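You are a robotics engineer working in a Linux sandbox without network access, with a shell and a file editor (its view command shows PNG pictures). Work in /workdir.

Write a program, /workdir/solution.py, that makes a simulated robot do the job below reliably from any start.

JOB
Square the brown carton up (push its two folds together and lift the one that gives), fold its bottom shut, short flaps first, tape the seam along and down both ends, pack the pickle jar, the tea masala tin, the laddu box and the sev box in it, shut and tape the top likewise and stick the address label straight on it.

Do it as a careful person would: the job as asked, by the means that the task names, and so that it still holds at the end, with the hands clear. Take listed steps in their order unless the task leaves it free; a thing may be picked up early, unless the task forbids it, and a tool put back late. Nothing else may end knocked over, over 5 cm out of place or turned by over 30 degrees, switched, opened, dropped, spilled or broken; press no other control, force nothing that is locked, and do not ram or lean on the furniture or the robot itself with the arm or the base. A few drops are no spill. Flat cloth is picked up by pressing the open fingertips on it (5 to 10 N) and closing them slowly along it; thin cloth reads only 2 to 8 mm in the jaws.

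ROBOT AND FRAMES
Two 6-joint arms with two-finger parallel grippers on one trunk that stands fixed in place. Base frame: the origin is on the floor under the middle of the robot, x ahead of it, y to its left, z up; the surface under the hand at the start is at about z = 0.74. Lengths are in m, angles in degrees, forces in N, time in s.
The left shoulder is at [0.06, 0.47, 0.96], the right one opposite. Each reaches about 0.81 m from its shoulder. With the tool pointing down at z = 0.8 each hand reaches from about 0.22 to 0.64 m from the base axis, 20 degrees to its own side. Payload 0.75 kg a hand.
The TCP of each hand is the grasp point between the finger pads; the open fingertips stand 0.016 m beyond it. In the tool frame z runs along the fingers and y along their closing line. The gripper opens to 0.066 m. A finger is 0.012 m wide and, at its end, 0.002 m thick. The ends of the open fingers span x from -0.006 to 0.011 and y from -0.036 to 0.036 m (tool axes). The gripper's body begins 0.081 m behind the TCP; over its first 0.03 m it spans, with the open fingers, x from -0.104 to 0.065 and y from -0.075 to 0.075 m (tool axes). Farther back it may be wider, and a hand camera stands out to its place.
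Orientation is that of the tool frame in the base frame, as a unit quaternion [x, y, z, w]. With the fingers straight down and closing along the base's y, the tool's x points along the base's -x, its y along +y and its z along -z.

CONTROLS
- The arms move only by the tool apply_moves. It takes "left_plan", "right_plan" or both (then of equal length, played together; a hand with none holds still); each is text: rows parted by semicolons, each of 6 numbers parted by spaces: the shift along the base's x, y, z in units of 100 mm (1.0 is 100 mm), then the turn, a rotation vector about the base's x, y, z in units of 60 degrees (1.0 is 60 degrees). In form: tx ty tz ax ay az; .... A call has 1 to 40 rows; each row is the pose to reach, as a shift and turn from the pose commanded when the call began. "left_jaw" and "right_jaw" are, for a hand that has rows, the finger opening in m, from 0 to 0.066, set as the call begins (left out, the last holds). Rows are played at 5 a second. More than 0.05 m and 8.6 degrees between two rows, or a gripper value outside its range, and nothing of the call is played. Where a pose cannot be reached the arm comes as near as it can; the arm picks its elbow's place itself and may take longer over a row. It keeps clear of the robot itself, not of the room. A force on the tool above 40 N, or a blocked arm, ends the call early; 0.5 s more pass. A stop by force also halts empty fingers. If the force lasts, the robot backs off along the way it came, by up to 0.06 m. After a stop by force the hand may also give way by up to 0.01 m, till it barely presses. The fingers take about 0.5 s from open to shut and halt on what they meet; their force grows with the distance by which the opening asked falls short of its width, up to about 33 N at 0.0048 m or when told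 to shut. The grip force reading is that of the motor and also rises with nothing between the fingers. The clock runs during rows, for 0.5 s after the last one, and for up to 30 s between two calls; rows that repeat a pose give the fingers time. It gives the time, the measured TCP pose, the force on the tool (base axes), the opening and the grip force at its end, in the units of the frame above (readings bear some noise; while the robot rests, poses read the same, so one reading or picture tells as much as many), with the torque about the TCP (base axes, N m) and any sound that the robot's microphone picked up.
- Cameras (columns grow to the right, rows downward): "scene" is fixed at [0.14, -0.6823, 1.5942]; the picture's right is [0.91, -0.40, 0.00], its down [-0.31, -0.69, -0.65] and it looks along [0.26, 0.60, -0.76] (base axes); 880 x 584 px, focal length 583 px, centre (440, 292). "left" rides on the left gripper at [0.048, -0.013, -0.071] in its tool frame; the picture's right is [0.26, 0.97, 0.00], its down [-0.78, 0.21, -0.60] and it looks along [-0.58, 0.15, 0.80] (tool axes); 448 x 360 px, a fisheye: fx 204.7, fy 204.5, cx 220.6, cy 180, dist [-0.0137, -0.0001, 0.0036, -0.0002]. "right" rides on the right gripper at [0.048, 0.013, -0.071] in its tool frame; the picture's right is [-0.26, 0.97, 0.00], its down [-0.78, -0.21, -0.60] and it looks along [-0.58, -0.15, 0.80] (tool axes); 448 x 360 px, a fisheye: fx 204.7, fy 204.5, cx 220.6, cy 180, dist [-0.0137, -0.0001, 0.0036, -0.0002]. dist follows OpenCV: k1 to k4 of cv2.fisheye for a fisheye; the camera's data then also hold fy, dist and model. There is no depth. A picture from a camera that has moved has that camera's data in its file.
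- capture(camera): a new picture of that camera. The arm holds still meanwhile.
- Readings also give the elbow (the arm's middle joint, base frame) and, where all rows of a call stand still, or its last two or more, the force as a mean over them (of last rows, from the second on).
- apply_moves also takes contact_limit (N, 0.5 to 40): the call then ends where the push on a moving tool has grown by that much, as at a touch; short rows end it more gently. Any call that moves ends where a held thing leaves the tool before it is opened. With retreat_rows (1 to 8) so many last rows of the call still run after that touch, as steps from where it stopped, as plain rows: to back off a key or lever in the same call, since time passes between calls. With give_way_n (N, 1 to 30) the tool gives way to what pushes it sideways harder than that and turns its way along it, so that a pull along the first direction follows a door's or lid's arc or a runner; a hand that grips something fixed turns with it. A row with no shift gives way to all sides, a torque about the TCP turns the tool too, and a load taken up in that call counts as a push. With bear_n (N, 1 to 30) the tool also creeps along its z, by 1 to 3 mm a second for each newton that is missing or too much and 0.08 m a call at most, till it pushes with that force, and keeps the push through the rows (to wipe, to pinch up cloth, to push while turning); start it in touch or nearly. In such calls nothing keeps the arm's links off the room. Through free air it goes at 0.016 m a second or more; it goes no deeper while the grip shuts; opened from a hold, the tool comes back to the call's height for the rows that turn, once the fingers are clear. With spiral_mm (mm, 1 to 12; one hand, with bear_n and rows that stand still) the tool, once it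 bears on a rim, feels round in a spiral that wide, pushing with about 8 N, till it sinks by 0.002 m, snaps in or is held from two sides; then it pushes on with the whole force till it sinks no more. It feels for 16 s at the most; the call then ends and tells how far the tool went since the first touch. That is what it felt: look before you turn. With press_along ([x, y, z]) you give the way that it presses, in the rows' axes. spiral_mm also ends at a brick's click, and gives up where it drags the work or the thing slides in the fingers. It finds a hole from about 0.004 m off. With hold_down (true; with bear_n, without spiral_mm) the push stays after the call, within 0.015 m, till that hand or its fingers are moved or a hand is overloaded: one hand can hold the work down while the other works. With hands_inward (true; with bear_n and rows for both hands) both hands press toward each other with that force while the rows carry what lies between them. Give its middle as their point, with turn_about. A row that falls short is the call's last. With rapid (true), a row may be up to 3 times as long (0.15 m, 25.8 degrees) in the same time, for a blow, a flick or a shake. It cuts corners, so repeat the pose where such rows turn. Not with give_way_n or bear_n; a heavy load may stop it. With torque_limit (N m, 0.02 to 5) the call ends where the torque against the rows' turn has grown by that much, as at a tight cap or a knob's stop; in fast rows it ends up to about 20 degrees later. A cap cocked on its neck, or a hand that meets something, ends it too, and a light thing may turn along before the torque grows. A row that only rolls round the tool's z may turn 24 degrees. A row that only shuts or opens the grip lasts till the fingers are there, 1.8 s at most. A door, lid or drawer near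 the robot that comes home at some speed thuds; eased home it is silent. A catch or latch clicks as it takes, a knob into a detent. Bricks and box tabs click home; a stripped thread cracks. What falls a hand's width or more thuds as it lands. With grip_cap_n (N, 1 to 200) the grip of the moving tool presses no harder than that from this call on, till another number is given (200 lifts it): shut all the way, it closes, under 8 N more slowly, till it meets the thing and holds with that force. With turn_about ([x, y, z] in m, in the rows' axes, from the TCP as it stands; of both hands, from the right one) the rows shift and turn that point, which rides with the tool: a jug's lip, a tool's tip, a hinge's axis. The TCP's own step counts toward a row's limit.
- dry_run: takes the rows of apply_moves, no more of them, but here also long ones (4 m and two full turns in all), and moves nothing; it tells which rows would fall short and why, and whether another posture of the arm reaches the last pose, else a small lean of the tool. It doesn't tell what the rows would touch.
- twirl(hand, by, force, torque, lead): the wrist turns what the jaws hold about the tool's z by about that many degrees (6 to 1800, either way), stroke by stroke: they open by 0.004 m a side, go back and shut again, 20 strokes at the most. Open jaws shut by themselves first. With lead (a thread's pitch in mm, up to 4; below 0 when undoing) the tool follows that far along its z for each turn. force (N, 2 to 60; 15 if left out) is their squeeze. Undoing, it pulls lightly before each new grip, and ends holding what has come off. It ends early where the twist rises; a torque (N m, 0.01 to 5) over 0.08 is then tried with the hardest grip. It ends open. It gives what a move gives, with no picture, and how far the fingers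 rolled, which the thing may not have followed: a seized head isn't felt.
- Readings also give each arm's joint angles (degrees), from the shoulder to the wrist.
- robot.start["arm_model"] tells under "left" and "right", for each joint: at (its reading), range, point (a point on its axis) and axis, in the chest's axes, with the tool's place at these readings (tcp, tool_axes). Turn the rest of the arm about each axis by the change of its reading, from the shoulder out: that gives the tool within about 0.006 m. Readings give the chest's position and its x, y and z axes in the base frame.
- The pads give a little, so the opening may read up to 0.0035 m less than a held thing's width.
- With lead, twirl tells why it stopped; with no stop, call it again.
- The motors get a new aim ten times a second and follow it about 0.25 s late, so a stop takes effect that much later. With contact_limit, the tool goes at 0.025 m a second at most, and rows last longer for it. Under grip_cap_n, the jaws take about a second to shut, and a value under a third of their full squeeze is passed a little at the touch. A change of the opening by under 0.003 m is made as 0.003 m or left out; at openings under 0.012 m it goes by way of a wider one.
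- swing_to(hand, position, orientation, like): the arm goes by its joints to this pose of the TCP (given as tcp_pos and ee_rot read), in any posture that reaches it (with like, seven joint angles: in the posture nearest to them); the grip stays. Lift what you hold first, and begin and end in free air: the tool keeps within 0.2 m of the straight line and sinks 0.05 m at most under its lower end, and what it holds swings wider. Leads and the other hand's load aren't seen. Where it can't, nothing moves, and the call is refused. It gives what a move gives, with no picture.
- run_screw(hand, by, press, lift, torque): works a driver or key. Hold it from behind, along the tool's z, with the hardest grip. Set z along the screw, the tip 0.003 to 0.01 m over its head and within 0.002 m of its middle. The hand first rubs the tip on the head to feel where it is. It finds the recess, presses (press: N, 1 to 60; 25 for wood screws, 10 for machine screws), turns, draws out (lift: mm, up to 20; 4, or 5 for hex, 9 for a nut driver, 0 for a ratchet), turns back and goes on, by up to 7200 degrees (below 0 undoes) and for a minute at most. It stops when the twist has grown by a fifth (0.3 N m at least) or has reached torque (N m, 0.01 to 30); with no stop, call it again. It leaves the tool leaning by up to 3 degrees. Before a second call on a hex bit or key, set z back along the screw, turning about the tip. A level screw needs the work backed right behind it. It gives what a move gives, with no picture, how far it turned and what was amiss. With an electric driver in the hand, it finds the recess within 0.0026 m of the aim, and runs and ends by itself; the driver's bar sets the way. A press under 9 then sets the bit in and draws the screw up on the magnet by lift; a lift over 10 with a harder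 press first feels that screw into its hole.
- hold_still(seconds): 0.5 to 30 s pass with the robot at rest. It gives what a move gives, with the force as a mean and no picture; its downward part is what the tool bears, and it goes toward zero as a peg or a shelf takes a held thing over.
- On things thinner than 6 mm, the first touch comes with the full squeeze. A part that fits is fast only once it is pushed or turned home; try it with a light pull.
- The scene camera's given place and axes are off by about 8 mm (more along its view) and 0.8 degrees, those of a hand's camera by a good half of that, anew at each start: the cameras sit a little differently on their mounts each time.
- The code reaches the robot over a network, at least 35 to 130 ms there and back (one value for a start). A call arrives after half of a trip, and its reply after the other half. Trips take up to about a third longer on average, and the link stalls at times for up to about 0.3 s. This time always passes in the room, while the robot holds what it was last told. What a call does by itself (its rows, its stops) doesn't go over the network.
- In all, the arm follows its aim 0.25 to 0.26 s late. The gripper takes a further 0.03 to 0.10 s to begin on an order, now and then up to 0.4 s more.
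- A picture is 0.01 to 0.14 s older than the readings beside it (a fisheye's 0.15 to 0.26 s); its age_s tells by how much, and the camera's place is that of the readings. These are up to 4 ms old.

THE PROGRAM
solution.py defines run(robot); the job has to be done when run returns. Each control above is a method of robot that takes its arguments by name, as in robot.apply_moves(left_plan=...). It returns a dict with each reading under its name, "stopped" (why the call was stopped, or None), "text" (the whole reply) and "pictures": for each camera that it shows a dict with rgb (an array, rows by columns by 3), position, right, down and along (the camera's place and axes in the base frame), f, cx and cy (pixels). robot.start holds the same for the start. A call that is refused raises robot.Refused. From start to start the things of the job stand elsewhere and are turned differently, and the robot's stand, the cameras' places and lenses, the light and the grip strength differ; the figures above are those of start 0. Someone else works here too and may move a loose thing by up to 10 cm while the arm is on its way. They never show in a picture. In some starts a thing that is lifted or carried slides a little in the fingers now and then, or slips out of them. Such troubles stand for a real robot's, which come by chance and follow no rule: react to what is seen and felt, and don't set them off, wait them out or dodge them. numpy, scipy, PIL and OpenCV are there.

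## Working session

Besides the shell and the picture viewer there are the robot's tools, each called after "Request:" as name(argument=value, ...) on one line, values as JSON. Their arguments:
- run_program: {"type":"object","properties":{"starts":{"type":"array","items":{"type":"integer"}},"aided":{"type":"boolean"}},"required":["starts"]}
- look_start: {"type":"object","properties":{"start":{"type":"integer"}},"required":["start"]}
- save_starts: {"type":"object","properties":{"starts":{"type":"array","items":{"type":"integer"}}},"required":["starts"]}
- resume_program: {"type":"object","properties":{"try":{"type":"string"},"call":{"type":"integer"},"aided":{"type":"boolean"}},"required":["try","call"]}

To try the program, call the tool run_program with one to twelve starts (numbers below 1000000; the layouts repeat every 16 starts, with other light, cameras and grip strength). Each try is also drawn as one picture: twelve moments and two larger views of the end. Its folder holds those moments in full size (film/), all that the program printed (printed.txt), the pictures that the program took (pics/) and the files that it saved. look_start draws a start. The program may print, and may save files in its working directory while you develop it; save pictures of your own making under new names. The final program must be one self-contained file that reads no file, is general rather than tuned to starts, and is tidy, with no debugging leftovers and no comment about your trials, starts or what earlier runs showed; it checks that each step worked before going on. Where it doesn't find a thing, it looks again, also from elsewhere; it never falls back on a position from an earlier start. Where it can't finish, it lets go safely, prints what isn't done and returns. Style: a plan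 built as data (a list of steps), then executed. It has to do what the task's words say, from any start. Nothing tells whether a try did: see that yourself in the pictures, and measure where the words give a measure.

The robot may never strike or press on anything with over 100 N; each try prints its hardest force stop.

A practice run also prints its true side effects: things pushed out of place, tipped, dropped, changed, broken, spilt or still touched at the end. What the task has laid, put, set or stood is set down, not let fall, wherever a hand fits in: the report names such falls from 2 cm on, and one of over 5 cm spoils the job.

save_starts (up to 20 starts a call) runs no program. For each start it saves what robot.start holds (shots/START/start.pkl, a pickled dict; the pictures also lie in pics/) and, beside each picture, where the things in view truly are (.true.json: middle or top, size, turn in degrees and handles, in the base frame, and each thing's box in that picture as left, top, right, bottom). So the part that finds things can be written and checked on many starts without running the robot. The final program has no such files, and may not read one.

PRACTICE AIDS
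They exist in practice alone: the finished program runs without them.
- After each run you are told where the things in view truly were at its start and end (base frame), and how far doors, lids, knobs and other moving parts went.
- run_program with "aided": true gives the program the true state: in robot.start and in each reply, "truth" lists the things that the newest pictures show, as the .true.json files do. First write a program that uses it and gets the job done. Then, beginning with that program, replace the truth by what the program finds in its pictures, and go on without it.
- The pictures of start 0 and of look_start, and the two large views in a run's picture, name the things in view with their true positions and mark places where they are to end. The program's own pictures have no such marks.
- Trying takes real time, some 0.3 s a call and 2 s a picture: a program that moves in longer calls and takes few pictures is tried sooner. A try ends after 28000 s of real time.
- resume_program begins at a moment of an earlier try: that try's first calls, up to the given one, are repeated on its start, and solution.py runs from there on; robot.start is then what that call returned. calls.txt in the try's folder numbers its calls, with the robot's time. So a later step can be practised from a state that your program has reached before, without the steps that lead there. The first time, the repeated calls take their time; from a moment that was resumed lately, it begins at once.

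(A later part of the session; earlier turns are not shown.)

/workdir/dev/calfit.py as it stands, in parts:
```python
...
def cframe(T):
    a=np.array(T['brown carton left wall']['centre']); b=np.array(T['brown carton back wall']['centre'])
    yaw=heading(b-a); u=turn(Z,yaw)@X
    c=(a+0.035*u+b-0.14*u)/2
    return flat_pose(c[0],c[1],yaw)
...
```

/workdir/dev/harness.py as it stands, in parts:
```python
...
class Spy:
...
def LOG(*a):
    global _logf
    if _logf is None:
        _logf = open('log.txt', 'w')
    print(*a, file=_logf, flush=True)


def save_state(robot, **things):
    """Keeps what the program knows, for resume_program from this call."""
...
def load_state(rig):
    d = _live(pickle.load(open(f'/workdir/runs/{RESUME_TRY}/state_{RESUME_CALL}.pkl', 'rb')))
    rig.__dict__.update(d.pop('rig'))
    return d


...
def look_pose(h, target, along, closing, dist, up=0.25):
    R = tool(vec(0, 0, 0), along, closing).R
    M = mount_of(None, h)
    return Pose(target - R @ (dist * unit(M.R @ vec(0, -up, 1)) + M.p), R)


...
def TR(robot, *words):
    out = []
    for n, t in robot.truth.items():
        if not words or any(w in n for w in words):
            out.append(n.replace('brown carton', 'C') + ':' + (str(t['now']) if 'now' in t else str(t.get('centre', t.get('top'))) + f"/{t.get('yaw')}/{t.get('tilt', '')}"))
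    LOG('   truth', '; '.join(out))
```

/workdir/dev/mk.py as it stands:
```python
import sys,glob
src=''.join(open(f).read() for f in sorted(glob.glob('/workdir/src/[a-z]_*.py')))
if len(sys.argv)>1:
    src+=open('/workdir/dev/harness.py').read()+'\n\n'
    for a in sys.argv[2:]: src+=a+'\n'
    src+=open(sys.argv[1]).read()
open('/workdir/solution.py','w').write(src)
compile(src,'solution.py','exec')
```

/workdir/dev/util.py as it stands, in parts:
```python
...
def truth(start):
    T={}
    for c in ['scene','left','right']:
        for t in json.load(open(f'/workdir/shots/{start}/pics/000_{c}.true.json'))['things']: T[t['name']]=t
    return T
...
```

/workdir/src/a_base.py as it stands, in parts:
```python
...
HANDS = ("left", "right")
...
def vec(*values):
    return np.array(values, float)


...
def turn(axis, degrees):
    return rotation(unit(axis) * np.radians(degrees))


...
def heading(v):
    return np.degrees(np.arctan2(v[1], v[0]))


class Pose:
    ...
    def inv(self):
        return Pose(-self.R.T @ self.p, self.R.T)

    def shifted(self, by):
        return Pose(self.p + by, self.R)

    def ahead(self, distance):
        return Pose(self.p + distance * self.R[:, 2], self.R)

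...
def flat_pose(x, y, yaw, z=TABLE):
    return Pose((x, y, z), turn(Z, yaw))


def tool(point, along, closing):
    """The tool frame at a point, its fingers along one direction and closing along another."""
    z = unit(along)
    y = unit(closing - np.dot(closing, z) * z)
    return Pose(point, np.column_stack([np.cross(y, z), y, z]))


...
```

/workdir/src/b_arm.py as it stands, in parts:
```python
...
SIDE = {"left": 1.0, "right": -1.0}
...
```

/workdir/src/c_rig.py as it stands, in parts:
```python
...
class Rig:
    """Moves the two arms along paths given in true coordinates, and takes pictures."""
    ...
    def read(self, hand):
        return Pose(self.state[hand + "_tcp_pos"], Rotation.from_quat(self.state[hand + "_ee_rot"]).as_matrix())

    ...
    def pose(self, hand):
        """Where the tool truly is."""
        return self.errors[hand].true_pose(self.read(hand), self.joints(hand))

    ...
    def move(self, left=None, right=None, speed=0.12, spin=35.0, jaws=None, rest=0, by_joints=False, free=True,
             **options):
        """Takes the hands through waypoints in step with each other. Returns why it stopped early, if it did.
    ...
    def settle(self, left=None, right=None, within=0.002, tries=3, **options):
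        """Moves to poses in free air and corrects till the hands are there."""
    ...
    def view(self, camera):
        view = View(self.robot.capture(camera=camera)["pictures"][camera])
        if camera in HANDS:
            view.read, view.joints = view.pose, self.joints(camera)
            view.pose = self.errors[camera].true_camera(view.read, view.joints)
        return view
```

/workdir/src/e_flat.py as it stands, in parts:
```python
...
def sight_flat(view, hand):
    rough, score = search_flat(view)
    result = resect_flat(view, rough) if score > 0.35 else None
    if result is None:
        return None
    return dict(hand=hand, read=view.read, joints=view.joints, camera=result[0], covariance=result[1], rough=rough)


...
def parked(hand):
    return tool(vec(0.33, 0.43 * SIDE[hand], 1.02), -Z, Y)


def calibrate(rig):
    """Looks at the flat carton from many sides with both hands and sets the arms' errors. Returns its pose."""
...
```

View /workdir/tmp/a.png

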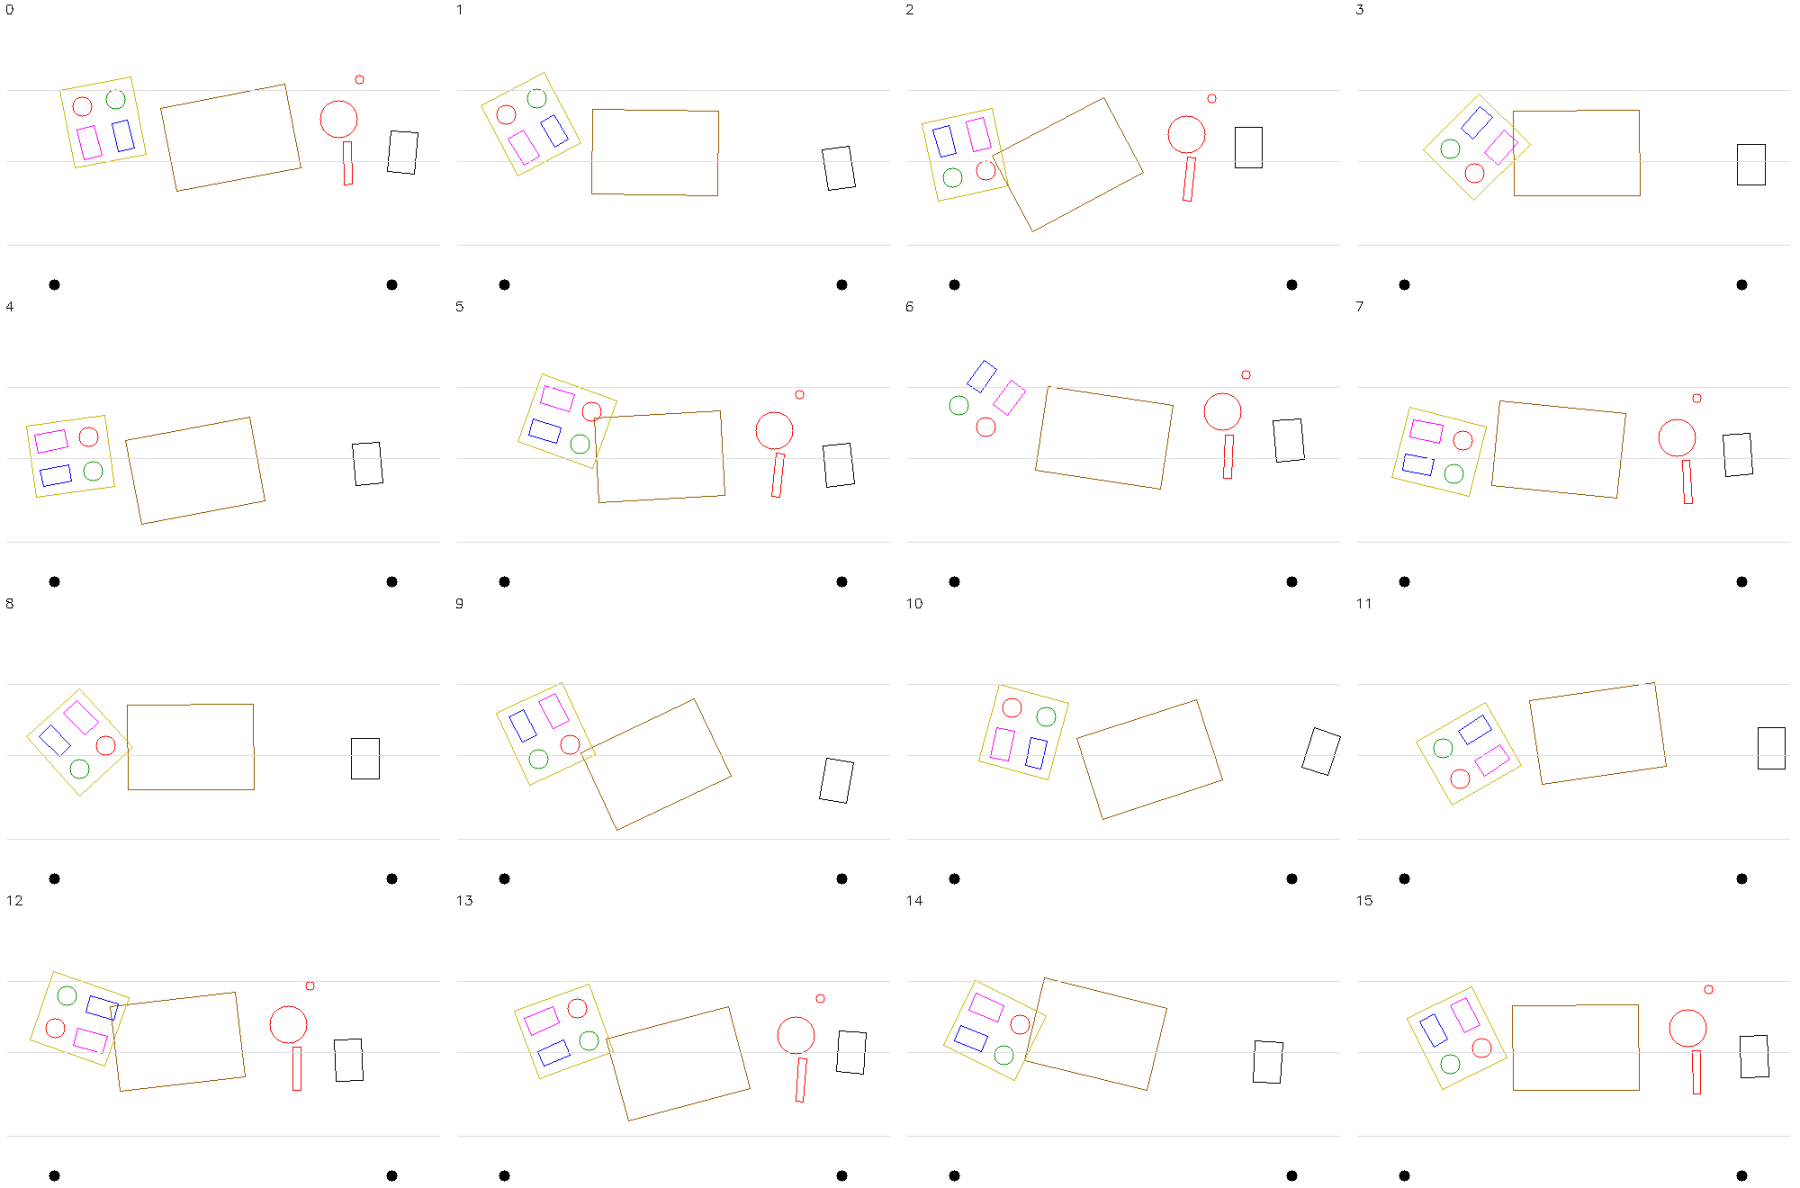

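```bash
cd /workdir; sed -i 's|c=(a+0.035\*u+b-0.14\*u)/2|c=(a+0.105*u+b-0.07*u)/2|' dev/calfit.py; cd dev; python3 lay.py; cat ../shots/0/pics/000_scene.true.json | python3 -c "
import json,sys
print([t['name'] for t in json.load(sys.stdin)['things']])"
```

```text
 0 C 0.48,-0.09 yaw -79  jar 0.284,0.164 tin 0.188,0.165 roll 0.060,-0.00
 1 C 0.43,-0.02 yaw -91  jar 0.311,0.096 tin 0.227,0.144
 2 C 0.43,0.09 yaw -62  jar 0.104,0.092 tin 0.196,0.117 roll 0.084,-0.08
 3 C 0.42,-0.08 yaw -90  jar 0.179,-0.055 tin 0.246,0.014
 4 C 0.38,0.01 yaw -79  jar 0.171,0.148 tin 0.176,0.052
 5 C 0.41,-0.03 yaw -87  jar 0.076,0.136 tin 0.114,0.048 roll 0.077,0.05
 6 C 0.45,-0.02 yaw -99  jar 0.224,-0.019 tin 0.308,0.029 roll 0.070,0.12
 7 C 0.42,-0.03 yaw -96  jar 0.163,0.000 tin 0.178,-0.095 roll 0.079,0.06
 8 C 0.42,0.02 yaw -90  jar 0.132,0.006 tin 0.203,-0.057
 9 C 0.41,-0.01 yaw -65  jar 0.087,0.152 tin 0.184,0.154
10 C 0.41,-0.14 yaw -72  jar 0.213,0.253 tin 0.133,0.201
11 C 0.47,-0.14 yaw -82  jar 0.292,-0.069 tin 0.328,0.021
12 C 0.44,0.06 yaw -83  jar 0.229,0.075 tin 0.187,0.161 roll 0.067,0.01
13 C 0.39,-0.08 yaw -75  jar 0.127,0.221 tin 0.119,0.125 roll 0.092,-0.01
14 C 0.43,0.01 yaw -104  jar 0.107,-0.023 tin 0.128,-0.117
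15 C 0.41,-0.08 yaw -90  jar 0.157,0.000 tin 0.243,-0.042 roll 0.067,0.05
['pickle jar', 'brown carton inside', 'tea masala tin', 'laddu box', 'sev box', 'address label', 'brown carton left bottom flap', 'brown carton front bottom flap', 'brown carton back bottom flap', 'brown carton left wall', 'brown carton right bottom flap', 'brown carton back wall', 'yellow tray', 'brown carton left top flap', 'brown carton front top flap', 'brown carton back top flap']
```

View /workdir/tmp/a.png

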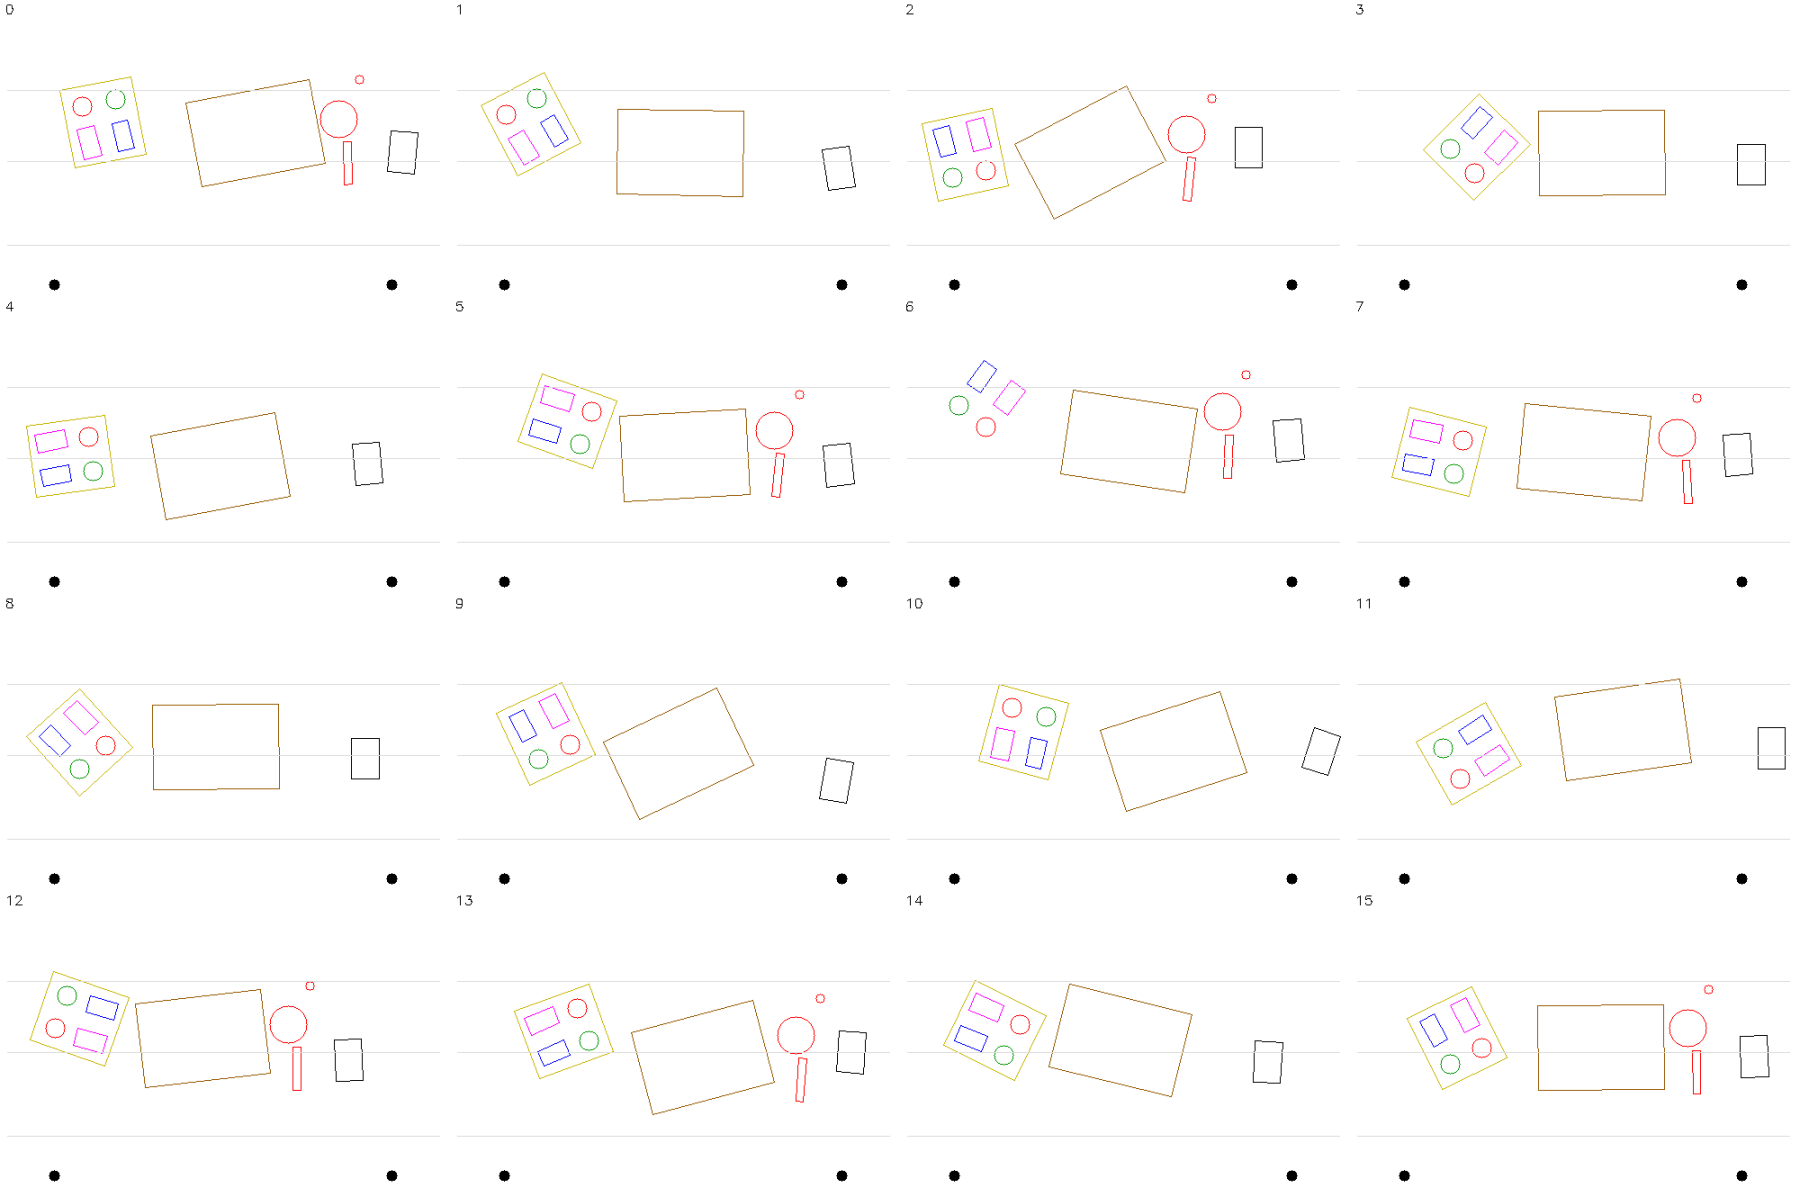

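```bash
cd /workdir; cat > dev/e_4.py <<'E'
def run(robot):
    robot=Spy(robot); rig=Rig(robot); S=load_state(rig); C=S['C']
    u,v=C.R[:,0],C.R[:,1]
    W={'left':-0.002,'right':0.033}
    def pad(h,p,a,s_=0):
        s=SIDE[h]
        R=turn(v,-a*s); T=tool(p,R@-Z,R@-u)
        return T.shifted(T.R@vec(0,-s*W[h],s_-0.016))
    def tips(): return [(C.inv()@(rig.pose(h)@vec(0,SIDE[h]*W[h],0.016))*1000).round(1).tolist() for h in HANDS]
    def show(): rig.view('right'); LOG(tips()); TR(robot,'left wall','inside')
    def pair(th,sq,lift):
        d=0.14*(1-np.cos(np.radians(th)))*0.9
        F=vec(0.035+d+0.14*np.cos(np.radians(th))-sq,0,0.004+lift+0.14*np.sin(np.radians(th)))
        return (pad('left',C@vec(-0.175+d+sq,0,0.003+max(0,th-90)*0.001),np.clip(th-45,24,65)),
                pad('right',C@F,np.interp(th,[0,20,90],[15,28,45]),np.interp(th,[15,40,90],[0,0.012,0.03])))
    L,R=pair(2,-0.01,-0.001)
    rig.move(left=L.shifted(Z*0.08),right=R.shifted(Z*0.07),by_joints=True,jaws={'left':0})
    rig.move(left=L.shifted(Z*0.012),right=R.shifted(Z*0.012),speed=0.06,rest=1)
    rig.settle(left=L,right=R,speed=0.03,within=0.001,tries=3); LOG(tips())
    for part in (((2,0.003,-0.001),(2,0.01,0.001),(4,0.018,0.003),(8,0.018,0.004),(13,0.01,0.003)),
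                 ((20,0.006,0.002),(30,0.004,0)),((40,0.003,0),(50,0.003,0),(60,0.002,0)),((70,0.002,0),(80,0.002,0),(90,0.002,0)),((100,0.002,0),(110,0.002,0))):
        P=[pair(*x) for x in part]
        rig.move(left=[p[0] for p in P],right=[p[1] for p in P],speed=0.03,rest=2,free=False); show(); rig.view('scene')
        save_state(robot,rig=rig,C=C)
        if robot.truth['brown carton left wall']['now']<5: return
    rig.move(right=[pair(a,0,0)[1] for a in (100,90,80,70,60)],speed=0.05,rest=1)
    rig.view('scene');show()
    rig.state=robot.hold_still(seconds=5); show()
E
python3 dev/mk.py dev/e_4.py 'RESUME_CALL=32' "RESUME_TRY='006_start8'"
```

```text
(no output)
```

Request:
resume_program(try="006_start8", call=32, aided=true)

```text
start 8: the program ran to its end; ended at 63 s after 6 calls; force stops 1, the hardest at 40 N; side effects: parcel left is still touched; pickle jar is still touched; picture: runs/012_start8/film.png
truly, at the start (base frame, m): brown carton middle [0.424, 0.09, 0.742], turned -90.0 degrees; pickle jar middle [0.429, 0.327, 0.78], turned 140.0 degrees; brown carton inside top [0.382, 0.09, 0.813], turned -90.0 degrees; tea masala tin middle [0.365, 0.398, 0.779], turned 126.0 degrees; laddu box middle [0.506, 0.395, 0.764], turned 135.0 degrees; sev box middle [0.442, 0.467, 0.766], turned 135.0 degrees; address label middle [0.393, -0.395, 0.815], turned -90.0 degrees; brown carton back bottom flap middle [0.341, -0.05, 0.751], turned to 0.0 degrees (shut 90.0, open 0.0); brown carton back wall middle [0.425, -0.05, 0.751], turned to 178.0 degrees (shut 90.0, open 0.0); brown carton front bottom flap middle [0.341, 0.09, 0.742], turned to 0.0 degrees (shut 90.0, open 0.0); brown carton left bottom flap middle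 [0.345, 0.125, 0.748], turned to 0.0 degrees (shut 90.0, open 0.0); brown carton left wall middle [0.424, 0.125, 0.748], turned to 2.0 degrees (shut 90.0, open 0.0); brown carton back top flap middle [0.508, -0.05, 0.751], turned to 0.0 degrees (shut 90.0, open 0.0); brown carton front top flap middle [0.508, 0.09, 0.742], turned to 0.0 degrees (shut 90.0, open 0.0); brown carton left top flap middle [0.504, 0.125, 0.748], turned to 0.0 degrees (shut 90.0, open 0.0); yellow tray middle [0.438, 0.399, 0.746], turned 132.0 degrees
truly, at the end (base frame, m): pickle jar middle [0.433, 0.317, 0.784], turned 149.0 degrees; brown carton inside top [0.382, 0.103, 0.813], turned -90.0 degrees; tea masala tin middle [0.365, 0.398, 0.779], turned 126.0 degrees; laddu box middle [0.506, 0.396, 0.764], turned 135.0 degrees; sev box middle [0.442, 0.467, 0.766], turned 135.0 degrees; address label middle [0.393, -0.395, 0.815], turned -90.0 degrees; brown carton left wall middle [0.424, 0.139, 0.748], turned to 2.0 degrees (shut 90.0, open 0.0); brown carton left top flap middle [0.504, 0.139, 0.748], turned to 0.0 degrees (shut 90.0, open 0.0); brown carton left bottom flap middle [0.344, 0.138, 0.748], turned to 0.0 degrees (shut 90.0, open 0.0); brown carton back wall middle [0.424, -0.036, 0.751], turned to 178.0 degrees (shut 90.0, open 0.0); brown carton front top flap middle [0.508, 0.104, 0.742], turned to 0.0 degrees (shut 90.0, open 0.0); brown carton front bottom flap middle [0.34, 0.103, 0.742], turned to 0.0 degrees (shut 90.0, open 0.0); brown carton back top flap middle [0.508, -0.036, 0.751], turned to 0.0 degrees (shut 90.0, open 0.0); brown carton back bottom flap middle [0.341, -0.037, 0.751], turned to 0.0 degrees (shut 90.0, open 0.0); red tape gun middle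 [0.46, -0.254, 0.769], turned 0.0 degrees; yellow tray middle [0.438, 0.399, 0.746], turned 132.0 degrees
truly, parts that move: brown carton back bottom flap turns from 90 (shut) to 0 (open) degrees: 0 at the start, 0 to 0 on the way, 0 at the end; brown carton back wall turns from 90 (shut) to 0 (open) degrees: 178 at the start, 178 to 178 on the way, 178 at the end; brown carton front bottom flap turns from 90 (shut) to 0 (open) degrees: 0 at the start, 0 to 0 on the way, 0 at the end; brown carton left bottom flap turns from 90 (shut) to 0 (open) degrees: 0 at the start, 0 to 0 on the way, 0 at the end; brown carton left wall turns from 90 (shut) to 0 (open) degrees: 2 at the start, 2 to 2 on the way, 2 at the end; brown carton back top flap turns from 90 (shut) to 0 (open) degrees: 0 at the start, 0 to 0 on the way, 0 at the end; brown carton front top flap turns from 90 (shut) to 0 (open) degrees: 0 at the start, 0 to 0 on the way, 0 at the end; brown carton left top flap turns from 90 (shut) to 0 (open) degrees: 0 at the start, 0 to 0 on the way, 0 at the end
```

```bash
cd /workdir; cut -c1-200 $(ls -d runs/* | tail -1)/log.txt | sed 's/array//g' | tail -n +5;  cd dev; python3 show.py -k scene -c 3 -crop 250,130,650,450
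```

```text
   mv 36 ('l', [1, -7, 7, -1, -1, 0], [3, -8, 7]) ('r', [2, 0, 1, 0, 0, 0], [3, 3, -1])
[[-154.8, 1.7, 9.9], [164.1, 1.9, 39.7]]
   truth C inside:[0.382, 0.103, 0.813]/-90.0/; C left wall:2.0
== state saved at call 38  t 63.2
/workdir/runs/012_start8 1
```

```bash
cd /workdir; cat > dev/e_4.py <<'E'
def run(robot):
    robot=Spy(robot); rig=Rig(robot)
    C=calibrate(rig); save_state(robot,rig=rig,C=C)
    TR(robot,'gun','tray','jar','tin')
    G=flat_pose(0.39,0.02,-85)
    def press(h,K,dz):
        s=SIDE[h]; u,v=K.R[:,0],K.R[:,1]; R=turn(v,-15*s)
        return tool(K@vec(-0.06-0.085*s,0,(0.0095 if s>0 else 0.013)+dz),R@-Z,R@-u).ahead(-0.016)
    rig.move(left=press('left',C,0.06),right=press('right',C,0.06),by_joints=True,jaws={'left':0,'right':0},speed=0.2)
    rig.move(left=press('left',C,0.01),right=press('right',C,0.01),speed=0.08,rest=1)
    rig.move(left=press('left',C,-0.006),right=press('right',C,-0.006),speed=0.04,rest=1,free=False)
    rig.move(left=press('left',G,-0.006),right=press('right',G,-0.006),speed=0.05,rest=2,free=False)
    rig.move(left=press('left',G,0.1),right=press('right',G,0.1),speed=0.08,jaws={'right':0.066})
    rig.move(left=parked('left'),right=look_pose('right',G.p,vec(0.2,0.2,-1),Y,0.3),by_joints=True,speed=0.2,rest=2)
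    w=rig.view('right'); s=sight_flat(w,'right'); K=w.pose@s['camera'].inv(); LOG('seen',K.p,heading(K.R[:,0]),K.R[:,2]); TR(robot,'wall')
    C=flat_pose(K.p[0],K.p[1],heading(K.R[:,0]))
    save_state(robot,rig=rig,C=C)
    u,v=C.R[:,0],C.R[:,1]
    W={'left':-0.002,'right':0.033}
    def pad(h,p,a,s_=0):
        s=SIDE[h]
        R=turn(v,-a*s); T=tool(p,R@-Z,R@-u)
        return T.shifted(T.R@vec(0,-s*W[h],s_-0.016))
    def tips(): return [(C.inv()@(rig.pose(h)@vec(0,SIDE[h]*W[h],0.016))*1000).round(1).tolist() for h in HANDS]
    def show(): rig.view('right'); LOG(tips()); TR(robot,'left wall','inside')
    def pair(th,sq,lift):
        d=0.14*(1-np.cos(np.radians(th)))*0.6
        F=vec(0.035+d+0.14*np.cos(np.radians(th))-sq,0,0.004+lift+0.14*np.sin(np.radians(th)))
        return (pad('left',C@vec(-0.175+d+sq,0,0.003+max(0,th-90)*0.001),np.clip(th-45,24,65)),
                pad('right',C@F,np.interp(th,[0,20,90],[15,28,45]),np.interp(th,[15,40,90],[0,0.012,0.03])))
    L,R=pair(2,-0.01,-0.001)
    rig.move(left=L.shifted(Z*0.08),right=R.shifted(Z*0.07),by_joints=True,jaws={'left':0})
    rig.move(left=L.shifted(Z*0.012),right=R.shifted(Z*0.012),speed=0.06,rest=1)
    rig.settle(left=L,right=R,speed=0.03,within=0.001,tries=3); LOG(tips())
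    for part in (((2,0.003,-0.001),(2,0.01,0.001),(4,0.018,0.003),(8,0.018,0.004),(13,0.01,0.003)),
                 ((20,0.006,0.002),(30,0.004,0)),((40,0.003,0),(50,0.003,0),(60,0.002,0)),((70,0.002,0),(80,0.002,0),(90,0.002,0)),((100,0.002,0),(110,0.002,0))):
        P=[pair(*x) for x in part]
        rig.move(left=[p[0] for p in P],right=[p[1] for p in P],speed=0.03,rest=2,free=False); show(); rig.view('scene')
        save_state(robot,rig=rig,C=C)
        if robot.truth['brown carton left wall']['now']<5: return
    rig.move(right=[pair(a,0,0)[1] for a in (100,90,80,70,60)],speed=0.05,rest=1)
    rig.view('scene');show()
    rig.state=robot.hold_still(seconds=5); show()
E
python3 dev/mk.py dev/e_4.py
```

```text
(no output)
```

Request:
run_program(starts=[1], aided=true)

```text
start 1: the program ran to its end; ended at 79 s after 48 calls; force stops 0; side effects: parcel is still touched; parcel right is still touched; parcel back is still touched; parcel left is still touched; picture: runs/013_start1/film.png
truly, at the start (base frame, m): brown carton middle [0.427, 0.05, 0.742], turned -91.0 degrees; pickle jar middle [0.53, 0.464, 0.78], turned -54.0 degrees; brown carton inside top [0.384, 0.051, 0.813], turned -91.0 degrees; tea masala tin middle [0.576, 0.379, 0.779], turned -68.0 degrees; laddu box middle [0.44, 0.415, 0.764], turned -59.0 degrees; sev box middle [0.486, 0.33, 0.766], turned -59.0 degrees; address label middle [0.382, -0.46, 0.815], turned -82.0 degrees; brown carton back bottom flap middle [0.34, -0.088, 0.751], turned to 0.0 degrees (shut 90.0, open 0.0); brown carton front bottom flap middle [0.343, 0.052, 0.742], turned to 0.0 degrees (shut 90.0, open 0.0); brown carton back wall middle [0.424, -0.09, 0.751], turned to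 178.0 degrees (shut 90.0, open 0.0); brown carton left bottom flap middle [0.347, 0.087, 0.748], turned to 0.0 degrees (shut 90.0, open 0.0); brown carton left wall middle [0.427, 0.085, 0.748], turned to 2.0 degrees (shut 90.0, open 0.0); brown carton back top flap middle [0.508, -0.091, 0.751], turned to 0.0 degrees (shut 90.0, open 0.0); brown carton front top flap middle [0.51, 0.049, 0.742], turned to 0.0 degrees (shut 90.0, open 0.0); brown carton left top flap middle [0.507, 0.084, 0.748], turned to 0.0 degrees (shut 90.0, open 0.0); yellow tray middle [0.505, 0.395, 0.746], turned -62.0 degrees
truly, at the end (base frame, m): brown carton middle [0.402, 0.057, 0.749], turned -91.0 degrees; pickle jar middle [0.53, 0.464, 0.78], turned -54.0 degrees; tea masala tin middle [0.576, 0.379, 0.779], turned -68.0 degrees; laddu box middle [0.44, 0.415, 0.764], turned -59.0 degrees; sev box middle [0.486, 0.33, 0.766], turned -59.0 degrees; address label middle [0.382, -0.46, 0.815], turned -82.0 degrees; brown carton left wall middle [0.402, 0.092, 0.753], turned to 2.0 degrees (shut 90.0, open 0.0); brown carton back wall middle [0.4, -0.082, 0.768], turned to 178.0 degrees (shut 90.0, open 0.0); brown carton left top flap middle [0.482, 0.091, 0.753], turned to 0.0 degrees (shut 90.0, open 0.0); brown carton left bottom flap middle [0.322, 0.093, 0.753], turned to 0.0 degrees (shut 90.0, open 0.0); brown carton back bottom flap middle [0.317, -0.081, 0.768], turned to 0.0 degrees (shut 90.0, open 0.0); brown carton back top flap middle [0.484, -0.083, 0.768], turned to 0.0 degrees (shut 90.0, open 0.0); brown carton front top flap middle [0.486, 0.056, 0.749], turned to 0.1 degrees (shut 90.0, open 0.0); brown carton front bottom flap middle [0.318, 0.058, 0.749],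 turned to 0.1 degrees (shut 90.0, open 0.0); red tape gun middle [0.446, -0.28, 0.769], turned -7.0 degrees; yellow tray middle [0.505, 0.395, 0.746], turned -62.0 degrees
truly, parts that move: brown carton back bottom flap turns from 90 (shut) to 0 (open) degrees: 0 at the start, 0 to 0 on the way, 0 at the end; brown carton front bottom flap turns from 90 (shut) to 0 (open) degrees: 0 at the start, 0 to 0.1 on the way, 0.1 at the end; brown carton back wall turns from 90 (shut) to 0 (open) degrees: 178 at the start, 178 to 178 on the way, 178 at the end; brown carton left bottom flap turns from 90 (shut) to 0 (open) degrees: 0 at the start, 0 to 0 on the way, 0 at the end; brown carton left wall turns from 90 (shut) to 0 (open) degrees: 2 at the start, 2 to 2 on the way, 2 at the end; brown carton back top flap turns from 90 (shut) to 0 (open) degrees: 0 at the start, 0 to 0 on the way, 0 at the end; brown carton front top flap turns from 90 (shut) to 0 (open) degrees: 0 at the start, 0 to 0.1 on the way, 0.1 at the end; brown carton left top flap turns from 90 (shut) to 0 (open) degrees: 0 at the start, 0 to 0 on the way, 0 at the end
```

```bash
cd /workdir; cut -c1-200 $(ls -d runs/* | tail -1)/log.txt | sed 's/array//g' | tail -n +18;  cd dev; python3 show.py -k scene -c 3
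```

```text
calibrated [ 0.4254 -0.0143  0.74  ] -90.44963312351217 [2.9 2.5 3.2 2.3 1.8 1.  3.  1.9 1.6 2.2 1.7 1.4 2.7 2.5] [([ 0.2044,  0.4584, -0.3958, -2.9223,  2.0869, -0.1333, -0.0008,  0.0021,  0.003
== state saved at call 32  t 50.9
   truth pickle jar:[0.53, 0.464, 0.78]/-54.0/0; tea masala tin:[0.576, 0.379, 0.779]/-68.0/0; yellow tray:[0.505, 0.395, 0.746]/-62.0/0; red tape gun:[0.446, -0.28, 0.769]/-7.0/0
   mv 33 ('l', [-6, 1, -5, 1, 0, 0], [-3, 2, 2]) ('r', [-4, -4, -8, -1, 0, 0], [-3, -4, 1])
   mv 34 ('l', [2, 0, -1, 0, 0, 0], [-3, 2, 0]) ('r', [2, 0, 1, 0, 0, 0], [-3, -1, 1])
   mv 35 ('l', [-1, 0, 4, 0, 0, 0], [0, 2, 12]) ('r', [0, -1, 6, 0, 0, 0], [-2, -4, 13])
   mv 36 ('l', [-1, -1, 5, 0, 0, 0], [4, -2, -2]) ('r', [8, -3, 7, 0, -1, 0], [-1, -6, 7])
   mv 37 ('l', [-2, -2, 3, 0, 0, 0], [0, 0, -2]) ('r', [-1, 2, 0, 0, 0, 0], [0, 0, -2])
   mv 38 ('l', [-1, 1, 4, -1, 0, 0], [3, -1, 0]) ('r', [3, -2, 0, 0, 0, 0], [2, 6, 0])
seen [ 0.3979 -0.0064  0.7391] -89.65947388478797 [-0.0032  0.0023  1.    ]
   truth C back wall:178.0; C left wall:2.0; C right wall:2.0
== state saved at call 39  t 65.2
   mv 40 ('l', [1, -1, -5, 1, 0, 0], [-2, 1, 2]) ('r', [-1, -1, 3, 0, 0, 0], [4, 3, 0])
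   mv 41 ('l', [0, 3, 0, 0, 0, 0], [2, 0, 1]) ('r', [-3, -1, 0, 0, 0, 0], [1, 0, 1])
   mv 42 ('l', [0, -2, 1, 0, 0, 0], [-2, 2, 2]) ('r', [1, 1, 0, 0, 0, 0], [-3, -2, 2])
   mv 43 ('l', [0, 1, 0, 0, 0, 0], [-3, 2, 2]) ('r', [-3, -2, -5, 0, 0, 0], [0, 1, -2])
   mv 44 ('l', [0, -2, 0, 0, 0, 0], [0, 1, 1]) ('r', [3, 2, 2, 0, 0, 0], [0, -1, -3])
   mv 45 ('l', [0, 2, -1, 0, 0, 0], [2, -1, 1]) ('r', [0, 1, 3, 0, 0, 0], [3, 2, -2])
[[-186.7, -0.3, 2.1], [183.9, 0.1, 10.7]]
   mv 46 ('l', [5, 10, -2, 1, 0, 0], [3, 7, 0]) ('r', [2, -11, -4, -1, 0, 0], [4, -6, 0])
[[-172.7, 5.7, 1.0], [174.9, 1.8, 34.5]]
   truth C inside:[0.36, 0.062, 0.821]/-91.0/; C left wall:2.0
== state saved at call 48  t 78.6
/workdir/runs/013_start1 1
```

```bash
cd /workdir; cat > dev/e_4.py <<'E'
def run(robot):
    robot=Spy(robot); rig=Rig(robot); S=load_state(rig); C=S['C']
    u,v=C.R[:,0],C.R[:,1]
    W={'left':-0.002,'right':0.033}
    def pad(h,p,a,s_=0):
        s=SIDE[h]
        R=turn(v,-a*s); T=tool(p,R@-Z,R@-u)
        return T.shifted(T.R@vec(0,-s*W[h],s_-0.016))
    def tips(): return np.array([C.inv()@(rig.pose(h)@vec(0,SIDE[h]*W[h],0.016)) for h in HANDS])
    def show(): rig.view('right'); LOG((tips()*1000).round(1).tolist()); TR(robot,'left wall','inside')
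    bias=np.zeros(2)
    def pair(th,sq,lift,both=0):
        d=0.14*(1-np.cos(np.radians(th)))*0.6
        F=vec(0.035+d+0.14*np.cos(np.radians(th))-sq,0,0.004+lift+both+bias[1]+0.14*np.sin(np.radians(th)))
        return (pad('left',C@vec(-0.175+d+sq,0,0.004+both+bias[0]+max(0,th-90)*0.001),np.clip(th-45,32,65)),
                pad('right',C@F,np.interp(th,[0,20,90],[15,28,45]),np.interp(th,[15,40,90],[0,0.012,0.03])))
    def go(part,**k):
        P=[pair(*x) for x in part]
        return rig.move(left=[p[0] for p in P],right=[p[1] for p in P],**k)
    go([(2,-0.015,0,0.07)],by_joints=True,jaws={'left':0})
    for k in range(3):
        go([(2,-0.02,0,0.006)],speed=0.06,rest=1)
        go([(2,-0.009,0,0.002)],speed=0.03,rest=1)
        go([(2,0.003,0,0)],speed=0.03,rest=1,free=False)
        e=tips()[:,2]-(0.004,0.009); LOG('err',e*1000)
        if np.abs(e).max()<0.0008: break
        bias-=e*0.8
    save_state(robot,rig=rig,C=C,bias=bias)
    for part in (((2,0.01,0.002),(4,0.022,0.004),(6,0.028,0.004)),((13,0.012,0.003),),
                 ((20,0.006,0.002),(30,0.004,0)),((40,0.003,0),(50,0.003,0),(60,0.002,0)),((70,0.002,0),(80,0.002,0),(90,0.002,0)),((100,0.002,0),(110,0.002,0))):
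        go(part,speed=0.03,rest=2,free=False); show(); rig.view('scene')
        save_state(robot,rig=rig,C=C,bias=bias)
        if robot.truth['brown carton left wall']['now']<3: return
    rig.move(right=[pair(a,0,0)[1] for a in (100,90,80,70,60)],speed=0.05,rest=1)
    rig.view('scene');show()
    rig.state=robot.hold_still(seconds=5); show()
E
python3 dev/mk.py dev/e_4.py 'RESUME_CALL=39' "RESUME_TRY='013_start1'"
```

```text
(no output)
```

Request:
resume_program(try="013_start1", call=39, aided=true)

```text
start 1: the program ran to its end; ended at 80 s after 10 calls; force stops 1, the hardest at 40 N; side effects: parcel is still touched; parcel right is still touched; parcel back is still touched; picture: runs/014_start1/film.png
truly, at the start (base frame, m): brown carton middle [0.427, 0.05, 0.742], turned -91.0 degrees; pickle jar middle [0.53, 0.464, 0.78], turned -54.0 degrees; brown carton inside top [0.384, 0.051, 0.813], turned -91.0 degrees; tea masala tin middle [0.576, 0.379, 0.779], turned -68.0 degrees; laddu box middle [0.44, 0.415, 0.764], turned -59.0 degrees; sev box middle [0.486, 0.33, 0.766], turned -59.0 degrees; address label middle [0.382, -0.46, 0.815], turned -82.0 degrees; brown carton back bottom flap middle [0.34, -0.088, 0.751], turned to 0.0 degrees (shut 90.0, open 0.0); brown carton front bottom flap middle [0.343, 0.052, 0.742], turned to 0.0 degrees (shut 90.0, open 0.0); brown carton back wall middle [0.424, -0.09, 0.751], turned to 178.0 degrees (shut 90.0, open 0.0); brown carton left bottom flap middle [0.347, 0.087, 0.748], turned to 0.0 degrees (shut 90.0, open 0.0); brown carton left wall middle [0.427, 0.085, 0.748], turned to 2.0 degrees (shut 90.0, open 0.0); brown carton back top flap middle [0.508,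 -0.091, 0.751], turned to 0.0 degrees (shut 90.0, open 0.0); brown carton front top flap middle [0.51, 0.049, 0.742], turned to 0.0 degrees (shut 90.0, open 0.0); brown carton left top flap middle [0.507, 0.084, 0.748], turned to 0.0 degrees (shut 90.0, open 0.0); yellow tray middle [0.505, 0.395, 0.746], turned -62.0 degrees
truly, at the end (base frame, m): brown carton middle [0.408, 0.055, 0.742], turned -91.0 degrees; pickle jar middle [0.53, 0.464, 0.78], turned -54.0 degrees; brown carton inside top [0.366, 0.056, 0.813], turned -91.0 degrees; tea masala tin middle [0.576, 0.379, 0.779], turned -68.0 degrees; laddu box middle [0.44, 0.415, 0.764], turned -59.0 degrees; sev box middle [0.486, 0.33, 0.766], turned -59.0 degrees; address label middle [0.382, -0.46, 0.815], turned -82.0 degrees; brown carton left wall middle [0.408, 0.09, 0.749], turned to 2.7 degrees (shut 90.0, open 0.0); brown carton back wall middle [0.405, -0.085, 0.752], turned to 177.3 degrees (shut 90.0, open 0.0); brown carton left bottom flap middle [0.329, 0.091, 0.749], turned to 0.0 degrees (shut 90.0, open 0.0); brown carton left top flap middle [0.488, 0.088, 0.749], turned to 0.0 degrees (shut 90.0, open 0.0); brown carton back bottom flap middle [0.321, -0.083, 0.752], turned to 0.0 degrees (shut 90.0, open 0.0); brown carton back top flap middle [0.489, -0.087, 0.752], turned to 0.0 degrees (shut 90.0, open 0.0); red tape gun middle [0.446, -0.28, 0.769], turned -7.0 degrees; brown carton front bottom flap middle [0.324, 0.056, 0.742], turned to 0.1 degrees (shut 90.0, open 0.0); brown carton front top flap middle [0.492, 0.053, 0.742], turned to 0.1 degrees (shut 90.0, open 0.0)
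truly, parts that move: brown carton back bottom flap turns from 90 (shut) to 0 (open) degrees: 0 at the start, 0 to 0 on the way, 0 at the end; brown carton front bottom flap turns from 90 (shut) to 0 (open) degrees: 0 at the start, 0 to 0.1 on the way, 0.1 at the end; brown carton back wall turns from 90 (shut) to 0 (open) degrees: 178 at the start, 177.3 to 178 on the way, 177.3 at the end; brown carton left bottom flap turns from 90 (shut) to 0 (open) degrees: 0 at the start, 0 to 0 on the way, 0 at the end; brown carton left wall turns from 90 (shut) to 0 (open) degrees: 2 at the start, 2 to 2.7 on the way, 2.7 at the end; brown carton back top flap turns from 90 (shut) to 0 (open) degrees: 0 at the start, 0 to 0 on the way, 0 at the end; brown carton front top flap turns from 90 (shut) to 0 (open) degrees: 0 at the start, 0 to 0.1 on the way, 0.1 at the end; brown carton left top flap turns from 90 (shut) to 0 (open) degrees: 0 at the start, 0 to 0 on the way, 0 at the end
```

```bash
cd /workdir; cut -c1-200 $(ls -d runs/* | tail -1)/log.txt | sed 's/array//g';  cd dev; python3 show.py -k scene -c 3
```

```text
   mv 40 ('l', [-4, 2, -8, 1, 1, 0], [-3, 1, 2]) ('r', [-2, 0, 3, 1, 0, 0], [4, 3, -2])
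   mv 41 ('l', [3, 0, 2, 0, 0, 1], [-2, 1, 1]) ('r', [-1, -2, 0, 0, 1, 0], [2, 0, 2])
   mv 42 ('l', [2, -3, 2, -1, -1, 0], [-3, 1, 3]) ('r', [1, 1, 0, 0, 0, 0], [-3, -2, 0])
   mv 43 ('l', [1, 2, 0, 0, 0, 0], [-4, 5, 5]) ('r', [0, -2, -1, 0, 0, 0], [-3, -5, 1])
err [-0.3889 -1.3254]
   mv 44 ('l', [-2, 1, -1, 0, 1, 0], [3, -2, -3]) ('r', [-2, -1, 0, 0, 0, 0], [3, 2, -2])
   mv 45 ('l', [1, -2, 1, 0, -1, 0], [-2, 1, 1]) ('r', [0, 1, 0, 0, 0, 1], [-4, -3, 1])
   mv 46 ('l', [0, 2, -1, 0, 0, 0], [-3, 5, 3]) ('r', [0, -2, 0, 0, 1, 0], [-3, -5, 1])
err [-0.4528  0.5224]
== state saved at call 46  t 77.6
  [47] stopped: stopped in row 7 (left hand): the force on the tool passed its limit at 40 N (the readings are from after the stop); the commanded pose is now the measured one
[[-170.7, 10.7, 3.3], [177.9, 6.0, 11.0]]
   truth C inside:[0.366, 0.056, 0.813]/-91.0/; C left wall:2.7
== state saved at call 49  t 79.5
/workdir/runs/014_start1 1
```

```bash
cd /workdir; python3 - <<'E'
s=open('dev/e_4.py').read()
a=s.index("    go([(2,-0.015,0,0.07)]"); b=s.index("    for part in")
s=s[:a]+"    bias=S['bias']\n"+s[b:]
s=s.replace("((2,0.01,0.002),(4,0.022,0.004),(6,0.028,0.004)),((13,0.012,0.003),),","((2,0.007,0.002),(7,0.008,0.003),(9,0.015,0.004)),((9,0.021,0.005),),((13,0.012,0.003),),")
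s=s.replace("        if robot.truth['brown carton left wall']['now']<3: return","        if robot.truth['brown carton left wall']['now']<3 and part[0][0]>2: return")
open('dev/e_4.py','w').write(s)
E
python3 dev/mk.py dev/e_4.py 'RESUME_CALL=46' "RESUME_TRY='014_start1'"
```

```text
(no output)
```

Request:
resume_program(try="014_start1", call=46, aided=true)

```text
start 1: the program ran to its end; ended at 103 s after 26 calls; force stops 2, the hardest at 40 N; side effects: parcel right is still touched; picture: runs/015_start1/film.png
truly, at the start (base frame, m): brown carton middle [0.427, 0.05, 0.742], turned -91.0 degrees; pickle jar middle [0.53, 0.464, 0.78], turned -54.0 degrees; brown carton inside top [0.384, 0.051, 0.813], turned -91.0 degrees; tea masala tin middle [0.576, 0.379, 0.779], turned -68.0 degrees; laddu box middle [0.44, 0.415, 0.764], turned -59.0 degrees; sev box middle [0.486, 0.33, 0.766], turned -59.0 degrees; address label middle [0.382, -0.46, 0.815], turned -82.0 degrees; brown carton back bottom flap middle [0.34, -0.088, 0.751], turned to 0.0 degrees (shut 90.0, open 0.0); brown carton front bottom flap middle [0.343, 0.052, 0.742], turned to 0.0 degrees (shut 90.0, open 0.0); brown carton back wall middle [0.424, -0.09, 0.751], turned to 178.0 degrees (shut 90.0, open 0.0); brown carton left bottom flap middle [0.347, 0.087, 0.748], turned to 0.0 degrees (shut 90.0, open 0.0); brown carton left wall middle [0.427, 0.085, 0.748], turned to 2.0 degrees (shut 90.0, open 0.0); brown carton back top flap middle [0.508, -0.091, 0.751], turned to 0.0 degrees (shut 90.0, open 0.0); brown carton front top flap middle [0.51, 0.049, 0.742], turned to 0.0 degrees (shut 90.0, open 0.0); brown carton left top flap middle [0.507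, 0.084, 0.748], turned to 0.0 degrees (shut 90.0, open 0.0); yellow tray middle [0.505, 0.395, 0.746], turned -62.0 degrees
truly, at the end (base frame, m): brown carton middle [0.4, -0.06, 0.742], turned -89.0 degrees; pickle jar middle [0.53, 0.464, 0.78], turned -54.0 degrees; tea masala tin middle [0.576, 0.379, 0.779], turned -68.0 degrees; laddu box middle [0.44, 0.415, 0.764], turned -59.0 degrees; sev box middle [0.486, 0.33, 0.766], turned -59.0 degrees; address label middle [0.382, -0.46, 0.815], turned -82.0 degrees; brown carton left wall middle [0.398, 0.061, 0.812], turned to 101.2 degrees (shut 90.0, open 0.0); brown carton left top flap middle [0.478, 0.062, 0.812], turned to 0.0 degrees (shut 90.0, open 0.0); brown carton back wall middle [0.399, -0.032, 0.883], turned to 78.8 degrees (shut 90.0, open 0.0); brown carton left bottom flap middle [0.318, 0.06, 0.812], turned to 0.0 degrees (shut 90.0, open 0.0); brown carton right wall middle [0.401, -0.153, 0.813], turned to 101.2 degrees (shut 90.0, open 0.0); brown carton back bottom flap middle [0.315, -0.033, 0.883], turned to 0.0 degrees (shut 90.0, open 0.0); brown carton back top flap middle [0.483, -0.031, 0.883], turned to 0.0 degrees (shut 90.0, open 0.0); brown carton right bottom flap middle [0.321, -0.154, 0.812], turned to -0.0 degrees (shut 90.0, open 0.0); brown carton right top flap middle [0.481, -0.152, 0.812], turned to 0.0 degrees (shut 90.0, open 0.0); brown carton front top flap middle [0.483, -0.059, 0.742], turned to 0.1 degrees (shut 90.0, open 0.0)
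truly, parts that move: brown carton back bottom flap turns from 90 (shut) to 0 (open) degrees: 0 at the start, 0 to 0 on the way, 0 at the end; brown carton front bottom flap turns from 90 (shut) to 0 (open) degrees: 0 at the start, 0 to 0.1 on the way, 0.1 at the end; brown carton back wall turns from 90 (shut) to 0 (open) degrees: 178 at the start, 57.1 to 178 on the way, 78.8 at the end; brown carton left bottom flap turns from 90 (shut) to 0 (open) degrees: 0 at the start, 0 to 0 on the way, 0 at the end; brown carton left wall turns from 90 (shut) to 0 (open) degrees: 2 at the start, 2 to 122.9 on the way, 101.2 at the end; brown carton back top flap turns from 90 (shut) to 0 (open) degrees: 0 at the start, 0 to 0 on the way, 0 at the end; brown carton front top flap turns from 90 (shut) to 0 (open) degrees: 0 at the start, 0 to 0.1 on the way, 0.1 at the end; brown carton left top flap turns from 90 (shut) to 0 (open) degrees: 0 at the start, 0 to 0 on the way, 0 at the end
```

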